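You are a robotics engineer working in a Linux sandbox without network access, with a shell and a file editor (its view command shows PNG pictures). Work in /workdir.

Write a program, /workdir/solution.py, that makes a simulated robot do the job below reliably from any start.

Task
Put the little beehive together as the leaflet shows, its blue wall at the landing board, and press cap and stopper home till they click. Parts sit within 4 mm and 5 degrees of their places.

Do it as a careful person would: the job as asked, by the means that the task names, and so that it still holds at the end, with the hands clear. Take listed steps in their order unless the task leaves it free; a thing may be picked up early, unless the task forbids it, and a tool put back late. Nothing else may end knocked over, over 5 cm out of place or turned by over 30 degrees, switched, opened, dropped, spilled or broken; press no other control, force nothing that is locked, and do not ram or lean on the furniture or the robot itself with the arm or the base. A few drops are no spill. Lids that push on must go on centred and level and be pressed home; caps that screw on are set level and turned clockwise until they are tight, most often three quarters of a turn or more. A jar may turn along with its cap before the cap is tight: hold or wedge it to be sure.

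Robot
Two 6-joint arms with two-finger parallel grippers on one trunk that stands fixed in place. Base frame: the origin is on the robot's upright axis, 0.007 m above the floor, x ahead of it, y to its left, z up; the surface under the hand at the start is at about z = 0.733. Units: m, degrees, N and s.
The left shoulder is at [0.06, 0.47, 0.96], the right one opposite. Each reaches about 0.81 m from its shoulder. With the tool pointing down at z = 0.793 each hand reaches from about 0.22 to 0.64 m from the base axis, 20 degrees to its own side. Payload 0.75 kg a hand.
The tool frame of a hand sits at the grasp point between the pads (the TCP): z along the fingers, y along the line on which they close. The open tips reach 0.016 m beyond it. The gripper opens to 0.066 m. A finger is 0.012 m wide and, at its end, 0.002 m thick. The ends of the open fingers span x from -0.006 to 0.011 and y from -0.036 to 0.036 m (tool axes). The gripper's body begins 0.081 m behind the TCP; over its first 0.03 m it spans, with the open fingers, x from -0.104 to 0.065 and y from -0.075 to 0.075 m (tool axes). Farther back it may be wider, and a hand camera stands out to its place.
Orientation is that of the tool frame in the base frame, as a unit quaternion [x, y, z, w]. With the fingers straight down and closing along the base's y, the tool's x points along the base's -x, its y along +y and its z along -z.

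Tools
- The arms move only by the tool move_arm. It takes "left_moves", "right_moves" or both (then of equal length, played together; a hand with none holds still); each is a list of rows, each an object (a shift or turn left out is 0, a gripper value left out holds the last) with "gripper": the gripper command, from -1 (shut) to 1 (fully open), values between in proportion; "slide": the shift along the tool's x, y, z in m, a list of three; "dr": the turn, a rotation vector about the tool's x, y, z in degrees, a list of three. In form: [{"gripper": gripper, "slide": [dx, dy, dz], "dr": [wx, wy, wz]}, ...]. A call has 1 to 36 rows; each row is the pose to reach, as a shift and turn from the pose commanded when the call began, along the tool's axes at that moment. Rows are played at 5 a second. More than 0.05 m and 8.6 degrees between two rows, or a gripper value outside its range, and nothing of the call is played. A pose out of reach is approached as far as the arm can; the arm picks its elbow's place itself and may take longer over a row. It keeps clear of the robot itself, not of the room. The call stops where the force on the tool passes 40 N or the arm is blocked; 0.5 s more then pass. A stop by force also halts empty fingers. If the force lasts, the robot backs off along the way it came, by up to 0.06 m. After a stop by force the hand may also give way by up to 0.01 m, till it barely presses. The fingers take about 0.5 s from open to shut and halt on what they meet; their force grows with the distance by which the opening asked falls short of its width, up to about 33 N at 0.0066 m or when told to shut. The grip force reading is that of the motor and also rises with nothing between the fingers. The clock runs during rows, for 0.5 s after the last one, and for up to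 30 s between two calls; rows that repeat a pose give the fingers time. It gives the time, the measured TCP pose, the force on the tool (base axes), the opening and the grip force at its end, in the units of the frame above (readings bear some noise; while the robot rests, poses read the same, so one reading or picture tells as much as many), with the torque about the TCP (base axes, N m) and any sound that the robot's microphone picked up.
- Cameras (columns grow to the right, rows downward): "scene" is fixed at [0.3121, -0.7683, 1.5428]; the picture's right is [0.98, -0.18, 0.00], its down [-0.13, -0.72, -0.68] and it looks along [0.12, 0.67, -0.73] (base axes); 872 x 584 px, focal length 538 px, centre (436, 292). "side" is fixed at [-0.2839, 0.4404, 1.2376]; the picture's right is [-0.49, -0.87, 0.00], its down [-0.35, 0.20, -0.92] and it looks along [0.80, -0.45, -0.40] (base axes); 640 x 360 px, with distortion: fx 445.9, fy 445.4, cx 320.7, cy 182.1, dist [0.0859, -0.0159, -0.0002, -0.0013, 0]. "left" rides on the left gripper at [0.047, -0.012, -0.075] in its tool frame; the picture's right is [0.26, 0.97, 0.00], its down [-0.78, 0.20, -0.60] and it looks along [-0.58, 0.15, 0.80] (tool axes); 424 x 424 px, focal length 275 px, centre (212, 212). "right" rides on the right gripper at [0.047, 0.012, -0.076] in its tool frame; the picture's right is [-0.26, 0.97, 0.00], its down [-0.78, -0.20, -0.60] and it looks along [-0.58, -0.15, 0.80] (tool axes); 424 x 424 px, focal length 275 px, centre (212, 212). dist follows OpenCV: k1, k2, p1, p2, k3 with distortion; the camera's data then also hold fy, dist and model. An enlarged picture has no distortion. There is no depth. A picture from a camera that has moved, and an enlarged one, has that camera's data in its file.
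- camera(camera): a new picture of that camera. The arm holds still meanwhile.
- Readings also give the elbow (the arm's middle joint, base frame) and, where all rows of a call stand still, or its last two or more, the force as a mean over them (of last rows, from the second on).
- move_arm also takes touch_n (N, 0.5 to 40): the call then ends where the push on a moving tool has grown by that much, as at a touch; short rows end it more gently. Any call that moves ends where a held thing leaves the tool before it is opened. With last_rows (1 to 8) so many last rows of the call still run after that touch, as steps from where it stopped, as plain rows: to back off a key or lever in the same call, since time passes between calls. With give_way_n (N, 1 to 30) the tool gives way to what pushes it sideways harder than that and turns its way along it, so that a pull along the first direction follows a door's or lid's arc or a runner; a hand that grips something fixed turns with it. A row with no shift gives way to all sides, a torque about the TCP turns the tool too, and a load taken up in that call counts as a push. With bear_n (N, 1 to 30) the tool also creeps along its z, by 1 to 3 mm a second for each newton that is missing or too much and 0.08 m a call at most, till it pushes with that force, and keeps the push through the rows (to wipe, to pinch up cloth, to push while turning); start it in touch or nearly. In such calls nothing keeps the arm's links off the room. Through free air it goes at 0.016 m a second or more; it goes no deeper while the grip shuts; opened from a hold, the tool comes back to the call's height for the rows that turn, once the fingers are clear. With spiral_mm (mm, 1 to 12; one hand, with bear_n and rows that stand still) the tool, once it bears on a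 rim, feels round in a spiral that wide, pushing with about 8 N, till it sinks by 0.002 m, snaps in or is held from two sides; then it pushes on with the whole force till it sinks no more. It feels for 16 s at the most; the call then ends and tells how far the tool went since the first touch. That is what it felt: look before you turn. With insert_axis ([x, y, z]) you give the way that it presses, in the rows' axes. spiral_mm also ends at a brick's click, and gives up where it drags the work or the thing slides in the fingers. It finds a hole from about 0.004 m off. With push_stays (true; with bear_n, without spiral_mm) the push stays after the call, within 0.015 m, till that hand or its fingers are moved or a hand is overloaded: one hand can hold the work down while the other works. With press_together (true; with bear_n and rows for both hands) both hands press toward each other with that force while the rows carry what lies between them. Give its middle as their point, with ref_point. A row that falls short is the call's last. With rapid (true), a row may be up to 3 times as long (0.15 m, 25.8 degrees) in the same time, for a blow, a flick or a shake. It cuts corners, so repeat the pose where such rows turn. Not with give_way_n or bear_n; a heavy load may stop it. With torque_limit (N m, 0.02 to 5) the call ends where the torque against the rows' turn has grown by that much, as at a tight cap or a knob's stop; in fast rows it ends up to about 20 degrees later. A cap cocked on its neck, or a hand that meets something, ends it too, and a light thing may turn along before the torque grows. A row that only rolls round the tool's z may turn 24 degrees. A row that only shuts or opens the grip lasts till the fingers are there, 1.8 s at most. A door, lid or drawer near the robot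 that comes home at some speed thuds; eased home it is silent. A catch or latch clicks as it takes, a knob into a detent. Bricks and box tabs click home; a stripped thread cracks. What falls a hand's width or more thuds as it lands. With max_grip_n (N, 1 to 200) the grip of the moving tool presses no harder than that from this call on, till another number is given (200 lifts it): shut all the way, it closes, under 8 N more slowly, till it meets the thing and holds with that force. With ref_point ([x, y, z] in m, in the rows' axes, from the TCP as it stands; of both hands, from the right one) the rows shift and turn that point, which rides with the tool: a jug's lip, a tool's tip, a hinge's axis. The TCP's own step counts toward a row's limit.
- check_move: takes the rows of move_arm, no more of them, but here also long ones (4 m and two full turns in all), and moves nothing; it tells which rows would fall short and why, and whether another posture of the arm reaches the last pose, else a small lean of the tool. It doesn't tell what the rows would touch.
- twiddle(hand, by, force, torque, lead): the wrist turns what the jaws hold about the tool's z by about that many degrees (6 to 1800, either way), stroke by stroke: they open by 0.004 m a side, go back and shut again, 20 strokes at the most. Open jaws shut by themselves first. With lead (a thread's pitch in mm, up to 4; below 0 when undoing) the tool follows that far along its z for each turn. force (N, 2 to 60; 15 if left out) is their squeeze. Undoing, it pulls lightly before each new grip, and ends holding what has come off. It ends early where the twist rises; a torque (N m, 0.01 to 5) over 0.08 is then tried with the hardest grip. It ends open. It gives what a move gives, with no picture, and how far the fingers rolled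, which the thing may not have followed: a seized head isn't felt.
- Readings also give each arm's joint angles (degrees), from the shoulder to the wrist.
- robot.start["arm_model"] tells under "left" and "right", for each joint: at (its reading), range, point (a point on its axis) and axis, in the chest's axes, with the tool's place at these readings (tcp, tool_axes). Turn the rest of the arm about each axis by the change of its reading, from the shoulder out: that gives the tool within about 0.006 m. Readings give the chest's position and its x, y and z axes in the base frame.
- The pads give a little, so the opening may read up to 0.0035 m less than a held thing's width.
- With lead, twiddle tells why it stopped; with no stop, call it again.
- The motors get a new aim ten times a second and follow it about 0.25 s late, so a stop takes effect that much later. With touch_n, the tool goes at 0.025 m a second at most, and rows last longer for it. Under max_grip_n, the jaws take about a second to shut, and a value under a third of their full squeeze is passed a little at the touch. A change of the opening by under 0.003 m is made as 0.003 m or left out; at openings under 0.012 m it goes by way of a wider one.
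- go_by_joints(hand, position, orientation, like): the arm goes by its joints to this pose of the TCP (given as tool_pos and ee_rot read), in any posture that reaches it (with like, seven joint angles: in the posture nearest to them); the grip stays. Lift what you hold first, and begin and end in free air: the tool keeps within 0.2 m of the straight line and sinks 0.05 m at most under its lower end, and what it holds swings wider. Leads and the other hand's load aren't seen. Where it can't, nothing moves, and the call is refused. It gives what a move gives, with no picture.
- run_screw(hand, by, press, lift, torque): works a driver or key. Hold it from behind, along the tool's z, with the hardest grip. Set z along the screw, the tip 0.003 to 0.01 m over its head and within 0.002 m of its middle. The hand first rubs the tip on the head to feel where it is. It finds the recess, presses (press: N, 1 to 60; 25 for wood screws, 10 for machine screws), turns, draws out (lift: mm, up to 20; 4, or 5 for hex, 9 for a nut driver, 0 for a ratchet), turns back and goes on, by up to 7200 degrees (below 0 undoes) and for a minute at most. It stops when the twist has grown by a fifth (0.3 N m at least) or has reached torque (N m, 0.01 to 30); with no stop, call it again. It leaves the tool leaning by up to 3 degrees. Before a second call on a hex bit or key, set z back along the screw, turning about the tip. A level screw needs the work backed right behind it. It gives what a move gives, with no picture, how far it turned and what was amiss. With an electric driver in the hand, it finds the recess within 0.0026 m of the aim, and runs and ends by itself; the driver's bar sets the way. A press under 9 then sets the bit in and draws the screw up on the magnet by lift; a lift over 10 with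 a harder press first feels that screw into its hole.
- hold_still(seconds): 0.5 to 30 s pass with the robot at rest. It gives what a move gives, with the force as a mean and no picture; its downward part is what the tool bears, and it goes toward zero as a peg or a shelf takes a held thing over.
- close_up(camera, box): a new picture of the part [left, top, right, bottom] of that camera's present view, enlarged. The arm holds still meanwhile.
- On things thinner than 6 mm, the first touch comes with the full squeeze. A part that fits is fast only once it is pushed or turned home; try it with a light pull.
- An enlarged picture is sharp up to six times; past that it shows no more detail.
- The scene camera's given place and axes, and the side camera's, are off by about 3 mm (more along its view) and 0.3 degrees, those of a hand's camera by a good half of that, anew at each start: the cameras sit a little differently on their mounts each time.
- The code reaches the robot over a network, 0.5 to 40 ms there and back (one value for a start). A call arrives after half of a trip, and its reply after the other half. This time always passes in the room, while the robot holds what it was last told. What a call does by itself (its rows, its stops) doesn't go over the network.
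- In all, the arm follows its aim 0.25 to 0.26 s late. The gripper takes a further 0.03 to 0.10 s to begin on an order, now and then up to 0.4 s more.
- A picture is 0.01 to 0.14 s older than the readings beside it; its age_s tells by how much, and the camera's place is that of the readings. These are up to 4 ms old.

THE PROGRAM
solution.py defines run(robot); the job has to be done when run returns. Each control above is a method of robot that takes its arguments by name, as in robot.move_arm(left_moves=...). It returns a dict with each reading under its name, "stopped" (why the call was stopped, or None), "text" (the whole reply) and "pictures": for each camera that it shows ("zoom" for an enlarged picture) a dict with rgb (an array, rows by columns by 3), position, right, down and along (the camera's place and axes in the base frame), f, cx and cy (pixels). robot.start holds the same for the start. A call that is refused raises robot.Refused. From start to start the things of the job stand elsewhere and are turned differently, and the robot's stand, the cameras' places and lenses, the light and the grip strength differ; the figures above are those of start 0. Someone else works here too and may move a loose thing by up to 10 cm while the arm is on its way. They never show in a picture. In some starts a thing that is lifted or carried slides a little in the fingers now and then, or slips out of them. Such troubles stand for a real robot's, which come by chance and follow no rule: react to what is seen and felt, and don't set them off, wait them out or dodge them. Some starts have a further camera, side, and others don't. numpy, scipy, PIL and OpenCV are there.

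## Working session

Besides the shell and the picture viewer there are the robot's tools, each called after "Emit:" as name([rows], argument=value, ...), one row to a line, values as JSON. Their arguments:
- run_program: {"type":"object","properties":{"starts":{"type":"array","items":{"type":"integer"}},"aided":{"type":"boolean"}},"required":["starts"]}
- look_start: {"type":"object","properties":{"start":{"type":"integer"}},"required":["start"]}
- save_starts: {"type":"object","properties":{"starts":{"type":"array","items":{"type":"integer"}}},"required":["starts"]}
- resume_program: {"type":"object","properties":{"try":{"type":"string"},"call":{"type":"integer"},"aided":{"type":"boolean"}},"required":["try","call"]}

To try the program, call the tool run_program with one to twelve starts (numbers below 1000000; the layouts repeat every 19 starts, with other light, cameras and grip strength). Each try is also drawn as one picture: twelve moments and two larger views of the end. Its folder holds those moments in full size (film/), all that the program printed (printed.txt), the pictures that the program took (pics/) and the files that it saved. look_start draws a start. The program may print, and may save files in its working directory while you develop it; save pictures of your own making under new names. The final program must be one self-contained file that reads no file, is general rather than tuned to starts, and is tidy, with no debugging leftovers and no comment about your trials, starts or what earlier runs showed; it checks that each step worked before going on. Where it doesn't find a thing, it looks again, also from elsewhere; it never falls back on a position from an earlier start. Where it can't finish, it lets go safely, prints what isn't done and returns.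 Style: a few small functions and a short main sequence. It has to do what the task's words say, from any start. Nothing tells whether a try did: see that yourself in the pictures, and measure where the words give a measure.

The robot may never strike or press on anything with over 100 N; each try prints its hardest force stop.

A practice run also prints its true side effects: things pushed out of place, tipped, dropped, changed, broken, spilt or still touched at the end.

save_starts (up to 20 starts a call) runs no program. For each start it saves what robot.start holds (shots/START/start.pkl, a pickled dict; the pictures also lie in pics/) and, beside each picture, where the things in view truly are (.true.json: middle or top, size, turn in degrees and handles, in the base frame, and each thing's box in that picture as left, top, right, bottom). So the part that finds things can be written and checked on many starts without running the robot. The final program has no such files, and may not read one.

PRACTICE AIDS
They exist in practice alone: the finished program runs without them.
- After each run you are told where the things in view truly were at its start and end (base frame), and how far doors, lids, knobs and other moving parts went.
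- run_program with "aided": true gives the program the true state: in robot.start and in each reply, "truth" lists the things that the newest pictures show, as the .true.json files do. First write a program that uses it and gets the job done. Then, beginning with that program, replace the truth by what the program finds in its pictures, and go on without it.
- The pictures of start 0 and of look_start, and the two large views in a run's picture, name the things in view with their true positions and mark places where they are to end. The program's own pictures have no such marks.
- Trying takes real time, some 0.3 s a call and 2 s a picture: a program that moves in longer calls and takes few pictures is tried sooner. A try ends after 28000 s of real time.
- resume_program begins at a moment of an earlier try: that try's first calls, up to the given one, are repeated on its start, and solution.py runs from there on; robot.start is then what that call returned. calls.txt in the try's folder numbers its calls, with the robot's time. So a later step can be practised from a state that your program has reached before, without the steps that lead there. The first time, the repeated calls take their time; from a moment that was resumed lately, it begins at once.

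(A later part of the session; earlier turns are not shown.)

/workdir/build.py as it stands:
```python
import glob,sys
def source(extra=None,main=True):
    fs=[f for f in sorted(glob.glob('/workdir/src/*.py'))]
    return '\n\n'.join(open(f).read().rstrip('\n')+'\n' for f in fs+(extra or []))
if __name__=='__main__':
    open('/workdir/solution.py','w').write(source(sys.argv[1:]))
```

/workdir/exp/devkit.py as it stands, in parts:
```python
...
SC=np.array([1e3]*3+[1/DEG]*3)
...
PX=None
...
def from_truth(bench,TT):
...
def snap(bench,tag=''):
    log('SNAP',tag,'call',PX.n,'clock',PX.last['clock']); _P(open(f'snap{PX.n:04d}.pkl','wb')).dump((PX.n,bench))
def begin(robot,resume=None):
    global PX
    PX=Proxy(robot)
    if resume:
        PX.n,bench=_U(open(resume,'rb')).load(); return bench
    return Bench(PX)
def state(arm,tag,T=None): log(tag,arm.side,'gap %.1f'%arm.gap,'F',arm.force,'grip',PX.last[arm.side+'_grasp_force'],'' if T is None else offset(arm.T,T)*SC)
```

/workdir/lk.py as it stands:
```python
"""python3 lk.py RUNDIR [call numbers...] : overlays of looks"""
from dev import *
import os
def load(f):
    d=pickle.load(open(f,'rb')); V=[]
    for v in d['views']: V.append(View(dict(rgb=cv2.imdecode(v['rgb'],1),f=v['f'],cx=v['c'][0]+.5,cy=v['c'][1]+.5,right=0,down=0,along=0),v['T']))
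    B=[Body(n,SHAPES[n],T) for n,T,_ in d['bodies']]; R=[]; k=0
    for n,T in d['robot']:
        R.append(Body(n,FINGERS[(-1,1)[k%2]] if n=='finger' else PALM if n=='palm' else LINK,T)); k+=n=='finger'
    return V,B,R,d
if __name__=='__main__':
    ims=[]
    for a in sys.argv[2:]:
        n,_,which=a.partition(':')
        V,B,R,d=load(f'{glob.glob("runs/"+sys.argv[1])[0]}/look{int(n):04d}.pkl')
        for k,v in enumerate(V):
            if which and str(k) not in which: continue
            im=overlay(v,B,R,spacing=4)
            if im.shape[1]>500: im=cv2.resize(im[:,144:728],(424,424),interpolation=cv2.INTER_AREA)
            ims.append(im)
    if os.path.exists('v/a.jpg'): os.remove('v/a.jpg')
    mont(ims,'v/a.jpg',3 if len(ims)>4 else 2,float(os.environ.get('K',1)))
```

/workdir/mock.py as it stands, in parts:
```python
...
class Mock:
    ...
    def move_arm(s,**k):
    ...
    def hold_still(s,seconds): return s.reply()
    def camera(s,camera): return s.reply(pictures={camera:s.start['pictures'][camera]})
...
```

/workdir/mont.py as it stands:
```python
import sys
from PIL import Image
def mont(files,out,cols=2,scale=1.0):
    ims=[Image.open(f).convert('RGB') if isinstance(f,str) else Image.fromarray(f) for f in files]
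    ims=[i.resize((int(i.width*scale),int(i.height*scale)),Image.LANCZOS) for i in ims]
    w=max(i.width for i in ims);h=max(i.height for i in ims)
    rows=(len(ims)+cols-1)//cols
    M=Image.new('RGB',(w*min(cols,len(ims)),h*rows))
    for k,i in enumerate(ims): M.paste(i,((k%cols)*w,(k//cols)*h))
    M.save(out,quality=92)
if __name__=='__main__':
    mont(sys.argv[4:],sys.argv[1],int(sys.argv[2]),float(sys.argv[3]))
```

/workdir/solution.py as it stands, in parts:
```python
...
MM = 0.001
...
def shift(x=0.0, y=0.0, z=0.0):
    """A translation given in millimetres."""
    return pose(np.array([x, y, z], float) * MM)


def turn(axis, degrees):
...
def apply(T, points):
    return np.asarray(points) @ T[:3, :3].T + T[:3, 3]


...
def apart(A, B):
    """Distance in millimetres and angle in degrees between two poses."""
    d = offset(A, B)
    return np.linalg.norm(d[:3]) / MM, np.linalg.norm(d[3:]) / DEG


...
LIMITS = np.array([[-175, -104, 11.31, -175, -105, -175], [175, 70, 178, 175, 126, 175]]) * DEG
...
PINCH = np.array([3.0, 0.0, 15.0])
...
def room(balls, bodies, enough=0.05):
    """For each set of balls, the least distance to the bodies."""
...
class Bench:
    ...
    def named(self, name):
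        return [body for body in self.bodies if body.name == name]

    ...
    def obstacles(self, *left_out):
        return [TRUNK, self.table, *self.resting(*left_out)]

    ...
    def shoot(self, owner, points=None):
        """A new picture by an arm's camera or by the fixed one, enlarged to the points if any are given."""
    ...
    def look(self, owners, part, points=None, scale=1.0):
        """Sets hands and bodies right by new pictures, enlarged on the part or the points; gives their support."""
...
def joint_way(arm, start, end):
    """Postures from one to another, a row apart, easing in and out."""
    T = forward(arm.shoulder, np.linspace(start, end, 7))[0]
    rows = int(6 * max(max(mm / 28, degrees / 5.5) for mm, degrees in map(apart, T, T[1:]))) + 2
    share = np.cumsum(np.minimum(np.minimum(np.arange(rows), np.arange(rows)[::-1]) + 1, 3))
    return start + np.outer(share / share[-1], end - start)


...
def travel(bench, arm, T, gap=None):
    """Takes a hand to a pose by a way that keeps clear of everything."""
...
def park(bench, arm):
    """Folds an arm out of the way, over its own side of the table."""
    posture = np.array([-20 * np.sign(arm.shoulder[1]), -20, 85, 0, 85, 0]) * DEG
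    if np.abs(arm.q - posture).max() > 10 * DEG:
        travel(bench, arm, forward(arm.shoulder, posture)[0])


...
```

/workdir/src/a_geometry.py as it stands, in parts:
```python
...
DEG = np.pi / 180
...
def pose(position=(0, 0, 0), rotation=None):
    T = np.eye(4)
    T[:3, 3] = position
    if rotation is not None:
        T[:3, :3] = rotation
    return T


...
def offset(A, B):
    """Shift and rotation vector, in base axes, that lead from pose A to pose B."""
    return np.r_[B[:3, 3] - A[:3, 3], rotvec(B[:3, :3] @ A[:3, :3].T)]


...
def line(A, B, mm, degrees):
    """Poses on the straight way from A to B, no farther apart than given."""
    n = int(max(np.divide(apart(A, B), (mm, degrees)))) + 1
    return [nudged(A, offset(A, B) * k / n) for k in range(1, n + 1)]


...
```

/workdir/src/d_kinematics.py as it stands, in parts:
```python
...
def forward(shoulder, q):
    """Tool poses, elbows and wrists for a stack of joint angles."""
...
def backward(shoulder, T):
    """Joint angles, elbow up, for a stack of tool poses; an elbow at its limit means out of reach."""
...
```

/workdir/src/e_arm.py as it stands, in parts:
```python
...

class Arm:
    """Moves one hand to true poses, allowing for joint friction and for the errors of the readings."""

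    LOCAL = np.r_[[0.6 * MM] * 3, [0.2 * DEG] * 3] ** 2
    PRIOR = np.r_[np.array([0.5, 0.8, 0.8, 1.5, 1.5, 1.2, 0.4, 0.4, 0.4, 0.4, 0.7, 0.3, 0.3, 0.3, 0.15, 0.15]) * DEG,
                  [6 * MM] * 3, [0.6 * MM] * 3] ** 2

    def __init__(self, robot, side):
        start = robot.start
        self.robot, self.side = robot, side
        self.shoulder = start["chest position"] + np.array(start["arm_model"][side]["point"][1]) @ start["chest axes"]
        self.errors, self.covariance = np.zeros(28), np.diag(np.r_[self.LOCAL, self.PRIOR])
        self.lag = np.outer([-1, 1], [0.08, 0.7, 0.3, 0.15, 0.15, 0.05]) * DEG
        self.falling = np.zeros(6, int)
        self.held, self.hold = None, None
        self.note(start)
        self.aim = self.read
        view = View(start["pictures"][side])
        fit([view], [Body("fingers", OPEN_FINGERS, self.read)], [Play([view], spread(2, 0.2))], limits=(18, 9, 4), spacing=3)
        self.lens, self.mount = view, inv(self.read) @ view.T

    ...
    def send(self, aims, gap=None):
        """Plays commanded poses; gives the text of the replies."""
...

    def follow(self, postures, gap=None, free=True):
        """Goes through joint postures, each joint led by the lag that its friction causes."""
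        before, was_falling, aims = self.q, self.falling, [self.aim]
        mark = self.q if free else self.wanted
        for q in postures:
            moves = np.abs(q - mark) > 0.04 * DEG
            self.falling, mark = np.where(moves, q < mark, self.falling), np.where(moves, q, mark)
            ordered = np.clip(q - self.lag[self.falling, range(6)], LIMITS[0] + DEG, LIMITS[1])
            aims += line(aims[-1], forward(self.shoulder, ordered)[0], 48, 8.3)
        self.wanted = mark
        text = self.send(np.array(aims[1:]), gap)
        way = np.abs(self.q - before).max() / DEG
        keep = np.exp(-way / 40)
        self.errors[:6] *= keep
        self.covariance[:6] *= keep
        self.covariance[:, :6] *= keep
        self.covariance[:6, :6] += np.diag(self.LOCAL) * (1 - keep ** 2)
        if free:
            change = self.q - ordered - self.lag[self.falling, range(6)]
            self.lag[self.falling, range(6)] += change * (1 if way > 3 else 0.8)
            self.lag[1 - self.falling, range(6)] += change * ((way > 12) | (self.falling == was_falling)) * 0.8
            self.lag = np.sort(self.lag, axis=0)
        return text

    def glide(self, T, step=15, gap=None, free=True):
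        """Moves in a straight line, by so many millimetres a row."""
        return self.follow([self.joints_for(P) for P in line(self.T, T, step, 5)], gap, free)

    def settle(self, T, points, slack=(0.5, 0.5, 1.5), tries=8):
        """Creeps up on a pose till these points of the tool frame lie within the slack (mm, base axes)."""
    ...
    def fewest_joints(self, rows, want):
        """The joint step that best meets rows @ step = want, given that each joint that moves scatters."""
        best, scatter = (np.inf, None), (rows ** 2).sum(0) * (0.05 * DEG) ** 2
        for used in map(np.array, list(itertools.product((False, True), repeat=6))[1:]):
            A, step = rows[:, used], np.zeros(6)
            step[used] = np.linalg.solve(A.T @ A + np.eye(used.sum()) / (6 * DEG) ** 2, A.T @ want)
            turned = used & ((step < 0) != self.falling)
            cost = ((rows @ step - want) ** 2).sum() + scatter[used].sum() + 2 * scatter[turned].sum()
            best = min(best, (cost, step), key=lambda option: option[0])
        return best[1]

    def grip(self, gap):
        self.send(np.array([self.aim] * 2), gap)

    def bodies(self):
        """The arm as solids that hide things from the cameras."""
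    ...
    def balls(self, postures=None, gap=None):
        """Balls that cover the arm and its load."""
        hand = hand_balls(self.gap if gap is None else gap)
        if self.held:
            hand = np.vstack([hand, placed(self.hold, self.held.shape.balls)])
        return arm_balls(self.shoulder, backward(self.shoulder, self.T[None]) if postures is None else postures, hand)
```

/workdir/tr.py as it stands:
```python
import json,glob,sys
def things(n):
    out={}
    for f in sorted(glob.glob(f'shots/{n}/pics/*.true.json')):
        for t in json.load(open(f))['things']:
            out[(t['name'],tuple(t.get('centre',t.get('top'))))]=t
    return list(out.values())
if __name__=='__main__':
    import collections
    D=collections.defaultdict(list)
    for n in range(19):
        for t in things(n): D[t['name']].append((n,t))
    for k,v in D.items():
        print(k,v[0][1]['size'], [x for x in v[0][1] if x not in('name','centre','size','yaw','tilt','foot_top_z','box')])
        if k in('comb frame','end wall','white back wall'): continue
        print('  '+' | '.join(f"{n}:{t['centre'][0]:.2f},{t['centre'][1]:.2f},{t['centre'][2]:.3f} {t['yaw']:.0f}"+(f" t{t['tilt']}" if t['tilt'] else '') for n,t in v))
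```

```bash
cd /workdir && sed -n 12,18p runs/009_start6/calls.txt | cut -c1-400; ls runs/006_start4 runs/007_start4; cd runs/009_start6/pics; rm /workdir/v/a.jpg; python3 /workdir/mont.py /workdir/v/a.jpg 3 0.5 014_left.png 026_zoom.png 029_zoom.png 032_zoom.png 036_zoom.png 041_zoom.png; cd /workdir; python3 -c "
from dev import *
d=pickle.load(open(glob.glob('runs/007_start4/*.pkl')[0],'rb'))
log=d[0] if isinstance(d,tuple) else d
np.set_printoptions(precision=3)
sh=np.array([.06,-.47,.96]); E=[]
for tag,aim,r in log:
    T=pose(r['right_tool_pos'],Rotation.from_quat(r['right_ee_rot']).as_matrix()); j=np.delete(r['right_joint angles'],2)
    E.append(backward(sh,T)/DEG-j)
print(j,r['right_tool_pos'],np.mean(E,0),np.std(E,0))
"
```

```text
12 13.0 s camera
13 13.0 s close_up
14 14.5 s move_arm
15 15.3 s move_arm
16 16.0 s move_arm
17 16.8 s move_arm
18 17.5 s move_arm
runs/006_start4:
calls.txt
film
film.png
pics
printed.txt
solution.py

runs/007_start4:
calls.txt
film
film.png
log.pkl
pics
printed.txt
solution.pyTraceback (most recent call last):
  File "<string>", line 7, in <module>
    for tag,aim,r in log:
        ^^^^^^^^^
ValueError: too many values to unpack (expected 3)
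```

View /workdir/v/a.jpg

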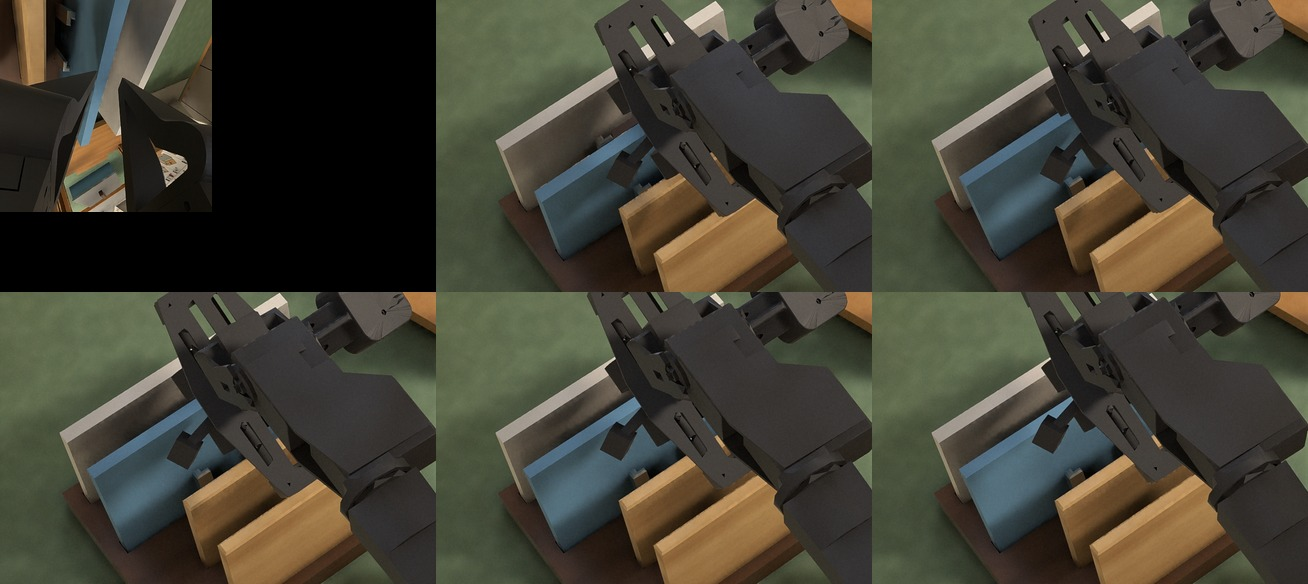

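```bash
cd /workdir && cat > exp/sing.py <<'E'
def run(robot):
    bench=begin(robot); from_truth(bench,robot.start['truth']); L,R=bench.arms
    np.set_printoptions(precision=2)
    def go(q,tag,n=1):
        q=np.array(q,float); T=forward(R.shoulder,q*DEG)[0]
        R.send(np.array(line(R.aim,T,30,6)+[T]*(n-1))); j=np.delete(PX.last['right_joint angles'],2)
        log(tag,q[[1,2,4]],'j-cmd',j-q,'ik-j',(R.q/DEG-j)[[1,2,4]],'off',(offset(T,R.read)*SC)[[0,2]])
    for e in (50,35,28,24,20,17,14):
        s=85-e/2-16
        go([0,s-6,e,0,45,0],'up',3); go([0,s,e,0,45,0],'dn'); go([0,s,e,0,45,0],'rep'); go([0,s,e,0,45,0],'rep5',5)
        go([0,s+0.5,e,0,45,0],'+.5'); go([0,s-2,e,0,45,0],'-2'); go([0,s-2,e,0,45,0],'rep5',5)
    log(PX.last['right_joint angles'],PX.last['right_tool_pos'],PX.last['right_elbow'],PX.last['right_ee_rot'],R.shoulder)
E
python3 build.py exp/devkit.py exp/sing.py
```

```text
(no output)
```

Emit:
run_program(starts=[6], aided=true)

```text
start 6: the program ran to its end; ended at 61 s after 49 calls; force stops 0; side effects: none; picture: runs/010_start6/film.png
truly, at the start (base frame, m): hive floor middle [0.581, -0.172, 0.809], turned -14.0 degrees; blue front wall middle [0.649, 0.095, 0.8], turned -121.0 degrees; white back wall middle [0.692, 0.069, 0.8], turned -121.0 degrees; end wall middle [0.61, 0.119, 0.8], turned -121.0 degrees; end wall middle [0.574, 0.141, 0.8], turned -121.0 degrees; yellow entrance slide middle [0.331, -0.064, 0.745], turned 154.0 degrees; green vent slide middle [0.43, -0.068, 0.76], turned -95.0 degrees; comb frame middle [0.454, 0.29, 0.79], turned -105.0 degrees; comb frame middle [0.443, 0.248, 0.79], turned -105.0 degrees; comb frame middle [0.432, 0.205, 0.79], turned -105.0 degrees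; comb frame middle [0.42, 0.163, 0.79], turned -105.0 degrees; black feeder middle [0.409, 0.117, 0.79], turned -105.0 degrees; sugar slab middle [0.397, 0.073, 0.785], turned -105.0 degrees; crown board middle [0.316, -0.466, 0.753], turned -105.0 degrees; queen cage middle [0.302, -0.189, 0.776], turned -14.0 degrees; hive roof middle [0.51, -0.503, 0.775], turned -94.0 degrees
truly, at the end (base frame, m): hive floor middle [0.581, -0.172, 0.809], turned -14.0 degrees; blue front wall middle [0.649, 0.095, 0.8], turned -121.0 degrees; white back wall middle [0.692, 0.069, 0.8], turned -121.0 degrees; end wall middle [0.61, 0.119, 0.8], turned -121.0 degrees; end wall middle [0.574, 0.141, 0.8], turned -121.0 degrees; yellow entrance slide middle [0.331, -0.064, 0.745], turned 154.0 degrees; green vent slide middle [0.43, -0.068, 0.76], turned -95.0 degrees; comb frame middle [0.454, 0.29, 0.79], turned -105.0 degrees; comb frame middle [0.443, 0.248, 0.79], turned -105.0 degrees; comb frame middle [0.432, 0.205, 0.79], turned -105.0 degrees; comb frame middle [0.42, 0.163, 0.79], turned -105.0 degrees; black feeder middle [0.409, 0.117, 0.79], turned -105.0 degrees; sugar slab middle [0.397, 0.073, 0.785], turned -105.0 degrees; crown board middle [0.316, -0.466, 0.753], turned -105.0 degrees; queen cage middle [0.302, -0.189, 0.776], turned -14.0 degrees; hive roof middle [0.51, -0.503, 0.775], turned -94.0 degrees
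```

```bash
cd /workdir && cat runs/010_start6/log.txt | cut -d']' -f2- | tr -s ' '
```

```text
 up [38. 50. 45.] j-cmd [-0.2 0.1 0.8 1.1 0.4 -0.1] ik-j [-0.05 0.11 -0.15] off [-2.59 -8.24]
 dn [44. 50. 45.] j-cmd [-0.2 0.2 0.4 1. 0.3 -0.3] ik-j [-0.04 0.13 -0.12] off [-2.07 -6.28]
 rep [44. 50. 45.] j-cmd [-0.2 0.3 0.4 1. 0.3 -0.2] ik-j [-0.02 -0.09 0.13] off [-2.07 -6.58]
 rep5 [44. 50. 45.] j-cmd [-0.2 0.3 0.4 1. 0.3 -0.2] ik-j [-0.02 -0.09 0.13] off [-2.07 -6.58]
 +.5 [44.5 50. 45. ] j-cmd [-0.1 0.3 0.4 0.8 0.2 -0.1] ik-j [-0.06 0.13 -0.09] off [-1.97 -7.03]
 -2 [42. 50. 45.] j-cmd [-0.1 2.4 0. 1. 0.7 0. ] ik-j [-0.14 0.18 -0.12] off [ -1.58 -29.48]
 rep5 [42. 50. 45.] j-cmd [-0.1 2.3 0. 1.1 0.6 -0.1] ik-j [-0.11 0.15 -0.18] off [ -1.08 -28.08]
 up [45.5 35. 45. ] j-cmd [-0.1 0.9 -0.7 1. 0.9 0. ] ik-j [-0.01 0. 0.02] off [ 0.46 -8.14]
 dn [51.5 35. 45. ] j-cmd [-0.1 0.6 -0.4 0.9 0.5 0. ] ik-j [-0.02 0.02 0.01] off [-0.18 -5.6 ]
 rep [51.5 35. 45. ] j-cmd [-0.1 0.6 -0.3 0.9 0.5 0. ] ik-j [-0.07 0.01 -0.04] off [-0.28 -5.6 ]
 rep5 [51.5 35. 45. ] j-cmd [-0.1 0.6 -0.3 0.9 0.5 0. ] ik-j [-0.07 0.01 -0.04] off [-0.28 -5.6 ]
 +.5 [52. 35. 45.] j-cmd [-0.1 0.3 -0.3 0.8 0.1 0. ] ik-j [-0.06 0.12 0.04] off [ 0.12 -2.01]
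 -2 [49.5 35. 45. ] j-cmd [-0.1 2.5 -0.2 1. 0.4 0. ] ik-j [-0.06 0.02 0.04] off [ 0.86 -30.45]
 rep5 [49.5 35. 45. ] j-cmd [-0.1 2.5 -0.2 1. 0.6 0. ] ik-j [-0.15 0.22 -0.27] off [ 0.66 -30.55]
 up [49. 28. 45.] j-cmd [ 0. 2. -0.1 1. 0.6 -0.1] ik-j [ 0.04 -0.12 0.04] off [ 2.51 -26.02]
 dn [55. 28. 45.] j-cmd [ 0. 0.4 0.1 1.2 0.5 -0.3] ik-j [-0.25 0.49 -0.32] off [-1.23 -7.06]
 rep [55. 28. 45.] j-cmd [ 0. 0.4 0.1 1.2 0.5 -0.3] ik-j [-0.25 0.49 -0.32] off [-1.23 -7.06]
 rep5 [55. 28. 45.] j-cmd [ 0. 0.4 0.1 1.2 0.5 -0.3] ik-j [-0.25 0.49 -0.32] off [-1.23 -7.06]
 +.5 [55.5 28. 45. ] j-cmd [-0.1 0.1 -0.1 1.2 0.2 -0.3] ik-j [-0.25 0.46 -0.35] off [-0.32 -0.54]
 -2 [53. 28. 45.] j-cmd [ 0. 2.7 -1.1 0.6 1.2 0.3] ik-j [-0.22 0.3 -0.21] off [ 1.09 -28.1 ]
 rep5 [53. 28. 45.] j-cmd [ 0. 2.7 -1.1 0.6 1.2 0.3] ik-j [-0.22 0.3 -0.21] off [ 1.09 -28.1 ]
 up [51. 24. 45.] j-cmd [ 0. 2.4 -0.1 0.7 0.2 0.3] ik-j [ 0.1 -0.39 0.31] off [ 3.92 -29.59]
 dn [57. 24. 45.] j-cmd [ 0.1 1.4 -2.2 0.7 1.1 0. ] ik-j [-0.31 0.55 -0.39] off [ 1.31 -2.95]
 rep [57. 24. 45.] j-cmd [ 0.1 1.4 -1.7 0.7 0.8 0. ] ik-j [-0.23 0.29 -0.15] off [ 1.21 -5.75]
 rep5 [57. 24. 45.] j-cmd [ 0.1 1.4 -1.7 0.7 0.8 0. ] ik-j [-0.24 0.34 -0.19] off [ 1.21 -5.85]
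 +.5 [57.5 24. 45. ] j-cmd [ 0.1 1.1 -2. 0.9 1.2 -0.3] ik-j [-0.05 0.16 -0.14] off [ 0.77 -1.87]
 -2 [55. 24. 45.] j-cmd [ 0. 3.1 -1.5 0.9 0.9 0.1] ik-j [-0.03 -0.07 -0.04] off [ 2.85 -29.62]
 rep5 [55. 24. 45.] j-cmd [ 0. 2.9 -1.3 0.9 0.9 0.1] ik-j [ 0.09 -0.36 0.17] off [ 2.45 -28.52]
 up [53. 20. 45.] j-cmd [-0.1 4.1 -5. 0.8 2.9 0.1] ik-j [ 0.06 -0.16 0.1 ] off [ 3.93 -21.42]
 dn [59. 20. 45.] j-cmd [-0.1 2.9 -4.7 0.8 2.7 0.1] ik-j [ 1.61 -3.46 1.77] off [ 1.36 -6.68]
 rep [59. 20. 45.] j-cmd [-0.1 2.9 -4.7 0.8 2.7 0.1] ik-j [ 1.61 -3.46 1.77] off [ 1.36 -6.68]
 rep5 [59. 20. 45.] j-cmd [-0.1 2.9 -4.7 0.8 2.7 0.1] ik-j [ 1.61 -3.46 1.77] off [ 1.36 -6.68]
 +.5 [59.5 20. 45. ] j-cmd [ 0. 1.5 -0.8 0.7 0.1 -0.2] ik-j [ 0.23 -0.48 0.28] off [ 1.66 -13.45]
 -2 [57. 20. 45.] j-cmd [ 0. 3.9 -3.7 1.1 2.4 -0.1] ik-j [-0. -0.03 0. ] off [ 2.31 -27.86]
 rep5 [57. 20. 45.] j-cmd [ 0. 3.9 -3.9 1.1 2.6 -0.1] ik-j [ 0.11 -0.28 0.13] off [ 2.11 -26.76]
 up [54.5 17. 45. ] j-cmd [-0.1 3.3 -3.3 0.5 2.2 0.3] ik-j [ 0.22 -0.48 0.22] off [ 3.26 -22.79]
 dn [60.5 17. 45. ] j-cmd [ 0. -0.1 1.4 0.5 -0.5 0.3] ik-j [ 0.06 -0.14 0.16] off [-0.41 -8.67]
 rep [60.5 17. 45. ] j-cmd [ 0. 0. 1.2 0.6 -0.3 0.3] ik-j [-0.1 0.13 -0.05] off [-0.51 -8.37]
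 rep5 [60.5 17. 45. ] j-cmd [ 0. 0. 1.2 0.6 -0.3 0.3] ik-j [-0.1 0.13 -0.05] off [-0.51 -8.37]
 +.5 [61. 17. 45.] j-cmd [0. 0.4 0.3 0.6 0.1 0.3] ik-j [ 0.3 -0.66 0.35] off [-0.05 -7.61]
 -2 [58.5 17. 45. ] j-cmd [-0.1 3. -2.8 0.8 1.7 0.3] ik-j [ 0.39 -0.86 0.43] off [ 2. -21.28]
 rep5 [58.5 17. 45. ] j-cmd [-0.1 3. -3.2 0.8 2. 0.3] ik-j [ 0.02 -0.17 0.11] off [ 1.5 -18.68]
 up [56. 14. 45.] j-cmd [-0.2 3. -2. 0.7 1.2 0.3] ik-j [-1.42 2.73 -1.44] off [ 3.89 -25.77]
 dn [62. 14. 45.] j-cmd [0.1 0.2 0.3 0.7 0.2 0.3] ik-j [-0.41 0.91 -0.51] off [-0.36 -6.02]
 rep [62. 14. 45.] j-cmd [0.1 0.2 0.4 0.7 0. 0.3] ik-j [-0.35 0.75 -0.42] off [-0.06 -6.12]
 rep5 [62. 14. 45.] j-cmd [0.1 0.2 0.4 0.7 0. 0.3] ik-j [-0.35 0.75 -0.42] off [-0.06 -6.12]
 +.5 [62.5 14. 45. ] j-cmd [ 0. -0.7 3.8 0.9 -2.2 -0.2] ik-j [-0.3 0.44 -0.28] off [ 0.56 -13.73]
 -2 [60. 14. 45.] j-cmd [-0.1 1.9 0.1 0.8 0.3 0.1] ik-j [ 0.23 -0.44 0.24] off [ 1.8 -26.95]
 rep5 [60. 14. 45.] j-cmd [-0.1 1.9 0.1 0.8 0.3 0.1] ik-j [ 1.34 -2.79 1.49] off [ 2. -26.25]
 [-0.1, 61.9, 0.0, 14.1, 0.8, 45.3, 0.1] [0.8147, -0.4686, 1.0176] [0.3528, -0.4699, 1.049] [0.003, 0.872, 0.008, 0.49] [ 0.06 -0.47 0.96]
```

```bash
cd /workdir && cat > exp/sing.py <<'E'
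def run(robot):
    bench=begin(robot); from_truth(bench,robot.start['truth']); L,R=bench.arms
    T=forward(R.shoulder,np.array([0,50,21,0,45,0])*DEG)[0]
    R.send(np.array(line(R.aim,T,30,6)))
    def seq(tag,rowsets):
        o=[]
        for rows in rowsets:
            r=PX.move_arm(right_moves=rows); o.append(r['right_joint angles'][3])
        log(tag,*o)
    seq('zero',[[{}]]*8)
    seq('zero3',[[{}]*3]*5)
    seq('roll1',[[{'dr':[0,0,s]}] for s in (1,-1)*5])
    seq('roll8',[[{'dr':[0,0,s]}] for s in (8,-8)*4])
    seq('y.3',[[{'slide':[0,s*3e-4,0]}] for s in (1,-1)*5])
    seq('y1',[[{'slide':[0,s*1e-3,0]}] for s in (1,-1)*5])
    seq('y5',[[{'slide':[0,s*5e-3,0]}] for s in (1,-1)*5])
    seq('y5x3',[[{'slide':[0,s*5e-3,0]}]*3 for s in (1,-1)*5])
    seq('y30',[[{'slide':[0,s*3e-2,0]}] for s in (1,-1)*5])
    seq('z-.1',[[{'slide':[0,0,-1e-4]}]]*12)
    seq('z+.3',[[{'slide':[0,0,3e-4]}]]*4)
    seq('z1',[[{'slide':[0,0,s*1e-3]}] for s in (-1,1)*5])
    seq('z10',[[{'slide':[0,0,s*1e-2]}]*2 for s in (-1,1)*5])
    seq('pitch.1',[[{'dr':[0,s*.1,0]}] for s in (1,1,1,1,-1,-1,-1,-1)])
    o=[]
    for k in range(6): o.append(PX.hold_still(seconds=1)['right_joint angles'][3])
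    log('hold',*o)
E
python3 build.py exp/devkit.py exp/sing.py
```

```text
(no output)
```

Emit:
run_program(starts=[6], aided=true)

```text
start 6: the program ran to its end; ended at 117 s after 132 calls; force stops 0; side effects: none; picture: runs/011_start6/film.png
truly, at the start (base frame, m): hive floor middle [0.581, -0.172, 0.809], turned -14.0 degrees; blue front wall middle [0.649, 0.095, 0.8], turned -121.0 degrees; white back wall middle [0.692, 0.069, 0.8], turned -121.0 degrees; end wall middle [0.61, 0.119, 0.8], turned -121.0 degrees; end wall middle [0.574, 0.141, 0.8], turned -121.0 degrees; yellow entrance slide middle [0.331, -0.064, 0.745], turned 154.0 degrees; green vent slide middle [0.43, -0.068, 0.76], turned -95.0 degrees; comb frame middle [0.454, 0.29, 0.79], turned -105.0 degrees; comb frame middle [0.443, 0.248, 0.79], turned -105.0 degrees; comb frame middle [0.432, 0.205, 0.79], turned -105.0 degrees; comb frame middle [0.42, 0.163, 0.79], turned -105.0 degrees; black feeder middle [0.409, 0.117, 0.79], turned -105.0 degrees; sugar slab middle [0.397, 0.073, 0.785], turned -105.0 degrees; crown board middle [0.316, -0.466, 0.753], turned -105.0 degrees; queen cage middle [0.302, -0.189, 0.776], turned -14.0 degrees; hive roof middle [0.51, -0.503, 0.775], turned -94.0 degrees
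truly, at the end (base frame, m): hive floor middle [0.581, -0.172, 0.809], turned -14.0 degrees; blue front wall middle [0.649, 0.095, 0.8], turned -121.0 degrees; white back wall middle [0.692, 0.069, 0.8], turned -121.0 degrees; end wall middle [0.61, 0.119, 0.8], turned -121.0 degrees; end wall middle [0.574, 0.141, 0.8], turned -121.0 degrees; yellow entrance slide middle [0.331, -0.064, 0.745], turned 154.0 degrees; green vent slide middle [0.43, -0.068, 0.76], turned -95.0 degrees; comb frame middle [0.454, 0.29, 0.79], turned -105.0 degrees; comb frame middle [0.443, 0.248, 0.79], turned -105.0 degrees; comb frame middle [0.432, 0.205, 0.79], turned -105.0 degrees; comb frame middle [0.42, 0.163, 0.79], turned -105.0 degrees; black feeder middle [0.409, 0.117, 0.79], turned -105.0 degrees; sugar slab middle [0.397, 0.073, 0.785], turned -105.0 degrees; crown board middle [0.316, -0.466, 0.753], turned -105.0 degrees; queen cage middle [0.302, -0.189, 0.776], turned -14.0 degrees; hive roof middle [0.51, -0.503, 0.775], turned -94.0 degrees
```

```bash
cd /workdir && cat runs/011_start6/log.txt | cut -d']' -f2- | tr -s ' '
```

```text
 zero 18.6 18.6 18.6 18.6 18.6 18.6 18.6 18.6
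 zero3 18.6 18.6 18.6 18.6 18.6
 roll1 18.6 19.5 19.3 19.0 18.2 20.6 20.3 19.8 19.9 20.4
 roll8 18.6 19.0 20.1 21.8 19.6 19.7 19.6 20.1
 y.3 20.3 20.3 20.3 20.3 20.3 20.3 20.3 20.3 20.3 20.3
 y1 20.9 21.4 21.2 20.3 19.2 19.4 19.4 19.4 19.4 19.4
 y5 19.9 21.0 19.5 20.5 20.0 20.0 20.3 20.5 20.5 20.5
 y5x3 20.5 20.3 20.6 21.0 19.8 20.0 20.6 20.6 20.4 20.1
 y30 19.2 18.7 18.7 18.4 18.2 19.6 17.8 20.1 18.9 19.4
 z-.1 19.4 19.4 19.4 19.4 19.4 19.4 19.4 19.4 19.4 19.4 19.4 21.5
 z+.3 21.6 21.6 20.8 20.8
 z1 20.8 20.8 21.9 20.6 21.2 20.8 20.8 20.8 22.3 22.4
 z10 30.1 21.7 30.4 21.2 30.9 22.9 30.6 22.3 30.6 22.4
 pitch.1 22.3 22.3 22.3 16.5 16.5 16.5 16.5 20.2
 hold 20.2 20.2 20.2 20.2 20.2 20.2
```

```bash
cd /workdir
python3 - <<'E'
s=open('src/e_arm.py').read()
s=s.replace('''        self.lag = np.outer([-1, 1], [0.08, 0.7, 0.3, 0.15, 0.15, 0.05]) * DEG
        self.falling = np.zeros(6, int)
''','''        self.friction = Friction()
''')
s=s.replace('''class Arm:''','''class Friction:
    """A joint rests anywhere in a band about its command; this keeps track of the bands' middles and half widths."""

    HALF = np.array([0.1, 0.8, 0.3, 0.2, 0.2, 0.2]) * DEG
    DRIFT = np.array([[0.08, 0.3, 0.25, 0.15, 0.2, 0.1], [0.01, 0.12, 0.04, 0.02, 0.02, 0.02]]).T * DEG

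    def __init__(self):
        self.bands = np.c_[np.zeros(6), self.HALF]
        self.covariance = np.eye(2) * np.c_[np.full(6, DEG), self.HALF / 2][:, None] ** 2

    def lag(self, sense):
        """How far the joints trail their commands, when they turn forward (1), back (-1) or are to rest (0)."""
        return self.bands[:, 0] - sense * self.bands[:, 1]

    def learn(self, sense, lag, went):
        self.covariance += np.eye(2) * self.DRIFT[:, None] ** 2 * (0.02 + np.abs(went[:5]).max() / (30 * DEG))
        stuck = sense * went < 0.06 * DEG
        miss = lag - self.lag(sense) - stuck * sense * self.HALF / 8
        for j in np.nonzero(sense)[0]:
            row = np.array([1, -sense[j]])
            gain = self.covariance[j] @ row / (row @ self.covariance[j] @ row + (0.08 * DEG) ** 2)
            self.bands[j] += gain * miss[j]
            self.covariance[j] -= np.outer(gain, row @ self.covariance[j]) * (not stuck[j])
        self.bands[:, 1] = np.clip(self.bands[:, 1], 0, 2.5 * self.HALF)


class Arm:''')
a=s.index('    def follow('); b=s.index('    def glide(')
s=s[:a]+'''    def follow(self, postures, gap=None, free=True):
        """Goes through joint postures, each joint led by the lag that its friction causes."""
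        before, mark, sense, aims = self.q, self.q, np.zeros(6), [self.aim]
        for q in postures:
            moves = np.abs(q - mark) > 0.01 * DEG
            sense, mark = np.where(moves, np.sign(q - mark), sense), np.where(moves, q, mark)
            ordered = np.clip(q - self.friction.lag(sense), LIMITS[0] + DEG, LIMITS[1])
            aims += line(aims[-1], forward(self.shoulder, ordered)[0], 48, 8.3)
        if apart(*aims[-2:])[0] < 2:  # the motors pass over so small a step unless the hand rolls as well
            aims.insert(-1, aims[-1] @ turn("z", -0.55 * (sense[5] or 1)))
        text = self.send(np.array(aims[1:]), gap)
        keep = np.exp(-np.abs(self.q - before).max() / (40 * DEG))
        self.errors[:6] *= keep
        self.covariance[:6] *= keep
        self.covariance[:, :6] *= keep
        self.covariance[:6, :6] += np.diag(self.LOCAL) * (1 - keep ** 2)
        if free:
            self.friction.learn(sense, self.q - ordered, self.q - before)
        return text

'''+s[b:]
s=s.replace('''            turned = used & ((step < 0) != self.falling)
            cost = ((rows @ step - want) ** 2).sum() + scatter[used].sum() + 2 * scatter[turned].sum()
''','''            cost = ((rows @ step - want) ** 2).sum() + scatter[used].sum()
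''')
open('src/e_arm.py','w').write(s)
E
cat > exp/obl.py <<'E'
def obl(th,x,psi,flip,e=2.0):
    t=th*DEG; d=(10*np.sin(t)+e)/np.cos(t); w=10*np.cos(t)+d*np.sin(t)
    return shift(x,-5+w/2*np.cos(t),105-d+w/2*np.sin(t))@turn('x',th)@turn('y',180+psi)@turn('z',flip)@shift(-3,0,-16.5),w
def run(robot):
    bench=begin(robot); from_truth(bench,robot.start['truth']); L,R=bench.arms
    park(bench,R)
    W=bench.named('white wall')[0]; rack=bench.named('wall rack')[0]
    for p,a in (((0.45,0.2,0.97),-30),((0.52,0.25,0.95),-60),((0.57,0.2,0.93),-60)):
        T=pose(p)@turn('z',a)@turn('y',165); travel(bench,L,T); bench.look([L],W)
        for d in (shift(),shift(1,1,-5),shift(-1,0,-12)): L.glide(d@T); state(L,'glide',d@T); L.settle(d@T,[[.09,0,.1],[-.09,0,.1]])
    for name in ('blue wall','white wall'):
        W=bench.named(name)[0]
        for rnd in range(2):
            opts=[]
            for th in range(20,62,2):
                for x in (-70,-35,0,35):
                    for psi in range(-40,41,10):
                        for flip in (0,180):
                            G,w=obl(th,x,psi,flip)
                            q=backward(L.shoulder,(W.T@G)[None])
                            if q[0,2]<31*DEG or abs(q[0,5])>170*DEG: continue
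                            c=room(L.balls(q,w+8),bench.obstacles(W))[0]
                            if c>0.5*MM: opts.append((abs(x)/30+abs(psi)/10,th,x,psi,flip,w,c,G))
                if opts: break
            if not opts: log('no grasp',name); return
            o=min(opts,key=lambda o:o[0]); G,w=o[-1],o[5]; log(name,o[:-1])
            if rnd==0: travel(bench,L,shift(z=25)@W.T@G@shift(z=-25),w+12); bench.look([L],W)
            T=shift(z=10)@W.T@G@shift(z=-3); L.glide(T); L.settle(T,[PINCH*MM],(1,1,1.5))
            L.glide(W.T@G,5); L.settle(W.T@G,[PINCH*MM],(1,1,1)); snap(bench,name)
            pts=apply(W.T,W.shape.corners); bench.shoot(bench,pts)
            if o[1]>36 and rnd==0:
                L.grip(w); state(L,'hooked',W.T@G)
                W.T=W.T@shift(y=-4)@turn('x',9)@shift(y=5)
                L.glide(W.T@obl(o[1]-14,*o[2:5])[0],3,free=False); L.grip(w+12); L.glide(shift(z=15)@L.T@shift(z=-10)); bench.look([L],W,scale=4)
            else: break
        L.grip(w-4.5); state(L,'gripped',W.T@G); bench.shoot(bench,pts)
        T=L.T
        for z in (9,20,40):
            L.glide(shift(z=z)@T@shift(z=-z/5),3,free=False); state(L,f'up {z}',shift(z=z)@T@shift(z=-z/5))
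            bench.shoot(bench,pts)
        L.grip(0); state(L,'shut'); bench.shoot(bench,pts)
        PX.camera(camera='scene'); log([(t['centre'],t['tilt']) for t in PX.last['truth'] if name[:4] in t['name']])
        if L.gap<5: return
        L.follow(np.linspace(L.q,L.q-np.array([0,12,0,0,0,0])*DEG,14)[1:])
        if name=='white wall': PX.camera(camera='left'); return
        L.follow(joint_way(L,L.q,np.array([15,50,50,0,40,L.q[5]/DEG])*DEG)); L.glide(shift(z=(0.85-L.T[2,3])/MM)@L.T); L.grip(66); L.glide(shift(z=100)@L.T); bench.bodies.remove(W)
E
python3 build.py exp/devkit.py exp/obl.py; python3 mock.py 6 | tail -2
```

```text
[37 0] [([0.649, 0.095, 0.8], 0)]
```

Emit:
run_program(starts=[6], aided=true)

```text
start 6: the program ran to its end; ended at 78 s after 93 calls; force stops 0; side effects: none; picture: runs/012_start6/film.png
truly, at the start (base frame, m): hive floor middle [0.581, -0.172, 0.809], turned -14.0 degrees; blue front wall middle [0.649, 0.095, 0.8], turned -121.0 degrees; white back wall middle [0.692, 0.069, 0.8], turned -121.0 degrees; end wall middle [0.61, 0.119, 0.8], turned -121.0 degrees; end wall middle [0.574, 0.141, 0.8], turned -121.0 degrees; yellow entrance slide middle [0.331, -0.064, 0.745], turned 154.0 degrees; green vent slide middle [0.43, -0.068, 0.76], turned -95.0 degrees; comb frame middle [0.454, 0.29, 0.79], turned -105.0 degrees; comb frame middle [0.443, 0.248, 0.79], turned -105.0 degrees; comb frame middle [0.432, 0.205, 0.79], turned -105.0 degrees; comb frame middle [0.42, 0.163, 0.79], turned -105.0 degrees; black feeder middle [0.409, 0.117, 0.79], turned -105.0 degrees; sugar slab middle [0.397, 0.073, 0.785], turned -105.0 degrees; crown board middle [0.316, -0.466, 0.753], turned -105.0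 degrees; queen cage middle [0.302, -0.189, 0.776], turned -14.0 degrees; hive roof middle [0.51, -0.503, 0.775], turned -94.0 degrees
truly, at the end (base frame, m): hive floor middle [0.581, -0.172, 0.809], turned -14.0 degrees; blue front wall middle [0.649, 0.095, 0.8], turned -121.0 degrees; white back wall middle [0.692, 0.069, 0.8], turned -121.0 degrees; end wall middle [0.61, 0.119, 0.8], turned -121.0 degrees; end wall middle [0.574, 0.141, 0.8], turned -121.0 degrees; yellow entrance slide middle [0.331, -0.064, 0.745], turned 154.0 degrees; green vent slide middle [0.43, -0.068, 0.76], turned -95.0 degrees; comb frame middle [0.454, 0.29, 0.79], turned -105.0 degrees; comb frame middle [0.443, 0.248, 0.79], turned -105.0 degrees; comb frame middle [0.432, 0.205, 0.79], turned -105.0 degrees; comb frame middle [0.42, 0.163, 0.79], turned -105.0 degrees; black feeder middle [0.409, 0.117, 0.79], turned -105.0 degrees; sugar slab middle [0.397, 0.073, 0.785], turned -105.0 degrees; crown board middle [0.316, -0.466, 0.753], turned -105.0 degrees; queen cage middle [0.302, -0.189, 0.776], turned -14.0 degrees; hive roof middle [0.51, -0.503, 0.775], turned -94.0 degrees
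```

```bash
cd /workdir && cat > lg <<'E'
#!/bin/bash
cat /workdir/runs/$1/log.txt | tr -s ' ' | sed 's/\[ /[/g; s/ \]/]/g; s/np.float64//g'
E
chmod +x lg; ./lg '012*'
```

```text
[4 4] look white wall 0.70/160 moved [0.6 0.3 -0.1 -0.1 -0.1 0.1] left [0.8 1.8 -0.2 0.7 0.1 0.4] all 0.57 cpu 0.3
[5 5] glide left gap 65.9 F [8.4 -6.3 0.5] grip 0.1 [0.3 0.9 0.2 0.2 -0.1 -0.1]
[13 9] settle left 8 calls miss 1.52 [0.5 0.3 0. 0.1 0.1 0.1]
[14 9] glide left gap 65.9 F [-2.1 1. 0.1] grip 0.0 [1.1 0.8 2.2 -0.1 -0. -0.]
[20 12] settle left 6 calls miss 1.41 [0.6 0.3 0.1 0.2 0.2 0.]
[21 13] glide left gap 65.9 F [0.4 -0.2 2.7] grip 0.1 [-1.3 0.5 -2.6 0.1 0.5 -0.1]
[23 14] settle left 2 calls miss 1.10 [-0.5 -0. -0.4 -0.1 -0. -0.]
[26 16] look white wall 0.69/161 moved [-0.3 0.1 0.2 -0.1 -0.1 -0.1] left [-0.1 -0.7 -0.6 0.2 0.1 -0.] all 0.52 cpu 0.2
[27 16] glide left gap 65.9 F [11.8 -4.1 0.9] grip 0.0 [-0.7 0.7 -2.1 0.1 0.1 0.5]
[33 19] settle left 6 calls miss 1.45 [-0.1 0.4 -0.2 0.1 -0.2 0.1]
[34 20] glide left gap 65.9 F [1.6 -0.8 3.5] grip 0.2 [0.5 -0.1 1.1 0. 0.4 0.4]
[39 22] settle left 5 calls miss 1.20 [0.3 -0.4 0.1 0.1 0.1 0.3]
[40 23] glide left gap 65.9 F [2.2 -0.4 2.5] grip 0.1 [-1.7 -0.6 -0.7 0.1 0.2 -0.2]
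[48 27] settle left 8 calls miss 2.62 [-0.4 -1. -0.1 -0.2 0. -0.1]
[51 28] look white wall 0.69/163 moved [0.2 0. 0.1 -0.1 -0.1 -0.] left [0.1 -0.1 0.8 -0. 0.2 0.] all 0.55 cpu 0.2
[52 29] glide left gap 65.9 F [0.9 -0.7 -3.7] grip 0.1 [-1.1 0.3 0.8 -0.1 -0.2 -0.1]
[60 32] settle left 8 calls miss 1.81 [-0.4 0.2 -1.3 0.2 0.1 0.1]
[61 33] glide left gap 65.9 F [0.6 -1.2 2.5] grip 0.1 [0.1 0.8 2.3 -0.1 -0. 0.1]
[66 35] settle left 5 calls miss 1.35 [0.4 0.3 -0.3 -0.1 0.1 0.2]
[67 36] glide left gap 65.9 F [1.3 -1.4 2.] grip 0.1 [0.2 -1. 1.1 -0.3 -0.2 -0.2]
[75 39] settle left 8 calls miss 4.57 [1. -0.8 1.7 -0.2 -0.5 0.1]
[75 39] blue wall (0.0, 30, 0, 0, 0, (12.701705922171765), (0.008982146798594015))
[78 42] look blue wall 0.49/263 moved [0.2 0.2 0.1 0.1 -0. 0.] left [-0.4 -1. 0.3 -0.2 -0. 0.] all 0.54 cpu 0.2
[79 43] settle left 0 calls miss 0.99 [0.5 -0.8 0.2 -0.1 -0.3 0.2]
[81 44] settle left 1 calls miss 0.86 [-0.2 0.4 -0.8 -0.2 0. -0.2]
[81 44] SNAP blue wall call 81 clock 70.1
[83 45] gripped left gap 9.0 F [16. -11.6 2.4] grip 1.4 [-1.7 1.7 -2.2 0.2 0.4 -0.2]
[85 47] up 9 left gap 8.6 F [0.7 -0.2 -3.2] grip 0.1 [0.6 0.1 2.9 -0.2 -0.4 0.]
[87 49] up 20 left gap 8.6 F [1.2 -1.1 -4.9] grip 0.2 [0.4 -1. 5.1 -0.3 -0.5 0.]
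[89 51] up 40 left gap 8.6 F [0.2 -0.2 -4.5] grip 0.1 [0.1 -0.7 2.8 -0.3 -0.3 0.]
[91 52] shut left gap 0.0 F [17.9 -10.8 0.3] grip 25.5 
[93 53] [([0.649, 0.095, 0.8], 0)]
```

```bash
cd /workdir/runs/012_start6/pics; ls *.png | tr '\n' ' '; rm /workdir/v/a.jpg; python3 /workdir/mont.py /workdir/v/a.jpg 2 0.7 $(ls *zoom.png | tail -6 | head -4)
```

```text
000_left.png 000_right.png 000_scene.png 000_side.png 004_left.png 005_zoom.png 029_left.png 030_zoom.png 058_left.png 059_zoom.png 089_left.png 090_zoom.png 094_zoom.png 096_zoom.png 099_zoom.png 101_zoom.png 103_zoom.png 106_zoom.png 107_scene.png 
```

View /workdir/v/a.jpg

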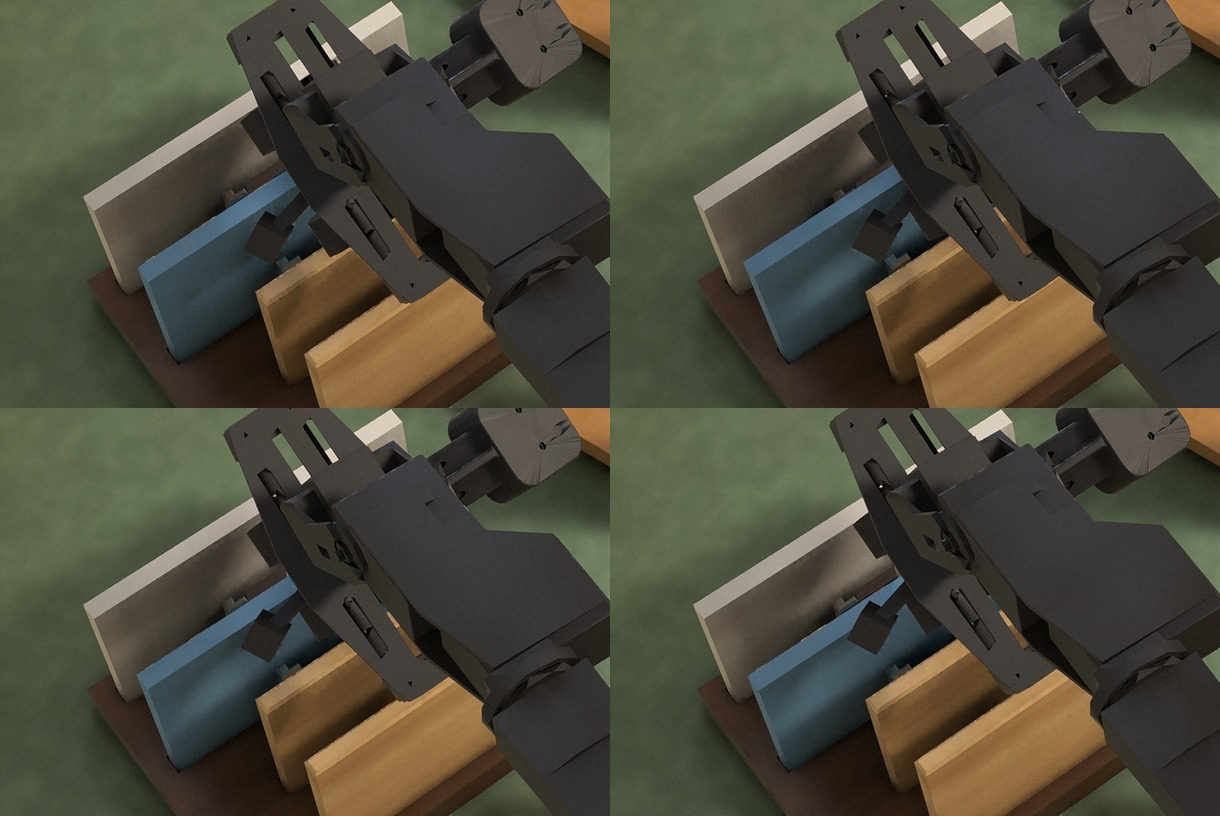

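```bash
cd /workdir && cat > exp/obl2.py <<'E'
def obl(th,x,psi,flip,e=2.0):
    t=th*DEG; d=(10*np.sin(t)+e)/np.cos(t); w=10*np.cos(t)+d*np.sin(t)
    return shift(x,-5+w/2*np.cos(t),105-d+w/2*np.sin(t))@turn('x',th)@turn('y',180+psi)@turn('z',flip)@shift(-3,0,-16.5),w
def run(robot):
    bench=begin(robot,'/workdir/runs/012_start6/snap0081.pkl'); L,R=bench.arms
    W=bench.named('blue wall')[0]
    def pic(): bench.shoot(L,apply(L.T,np.array([[3,-22,15],[3,22,15]])*MM))
    def tr(): PX.camera(camera='scene'); log([(t['centre'],t['tilt']) for t in PX.last['truth'] if 'blue' in t['name']])
    pic()
    for th,e in ((31,4),(32,7)):
        G,w=obl(th,0,0,0,e); L.grip(w+10); L.glide(W.T@G,5); L.settle(W.T@G,[PINCH*MM],(1,1,1)); pic()
        L.grip(0); state(L,'shut',W.T@G); pic(); tr()
        T=L.T
        for z in (10,22,40):
            L.glide(shift(z=z)@T@shift(z=-z/5),3,free=False); state(L,f'up {z}',shift(z=z)@T@shift(z=-z/5)); pic(); tr()
        if L.gap>5: return
        bench.look([L],W,scale=5)
E
python3 build.py exp/devkit.py exp/obl2.py
```

```text
(no output)
```

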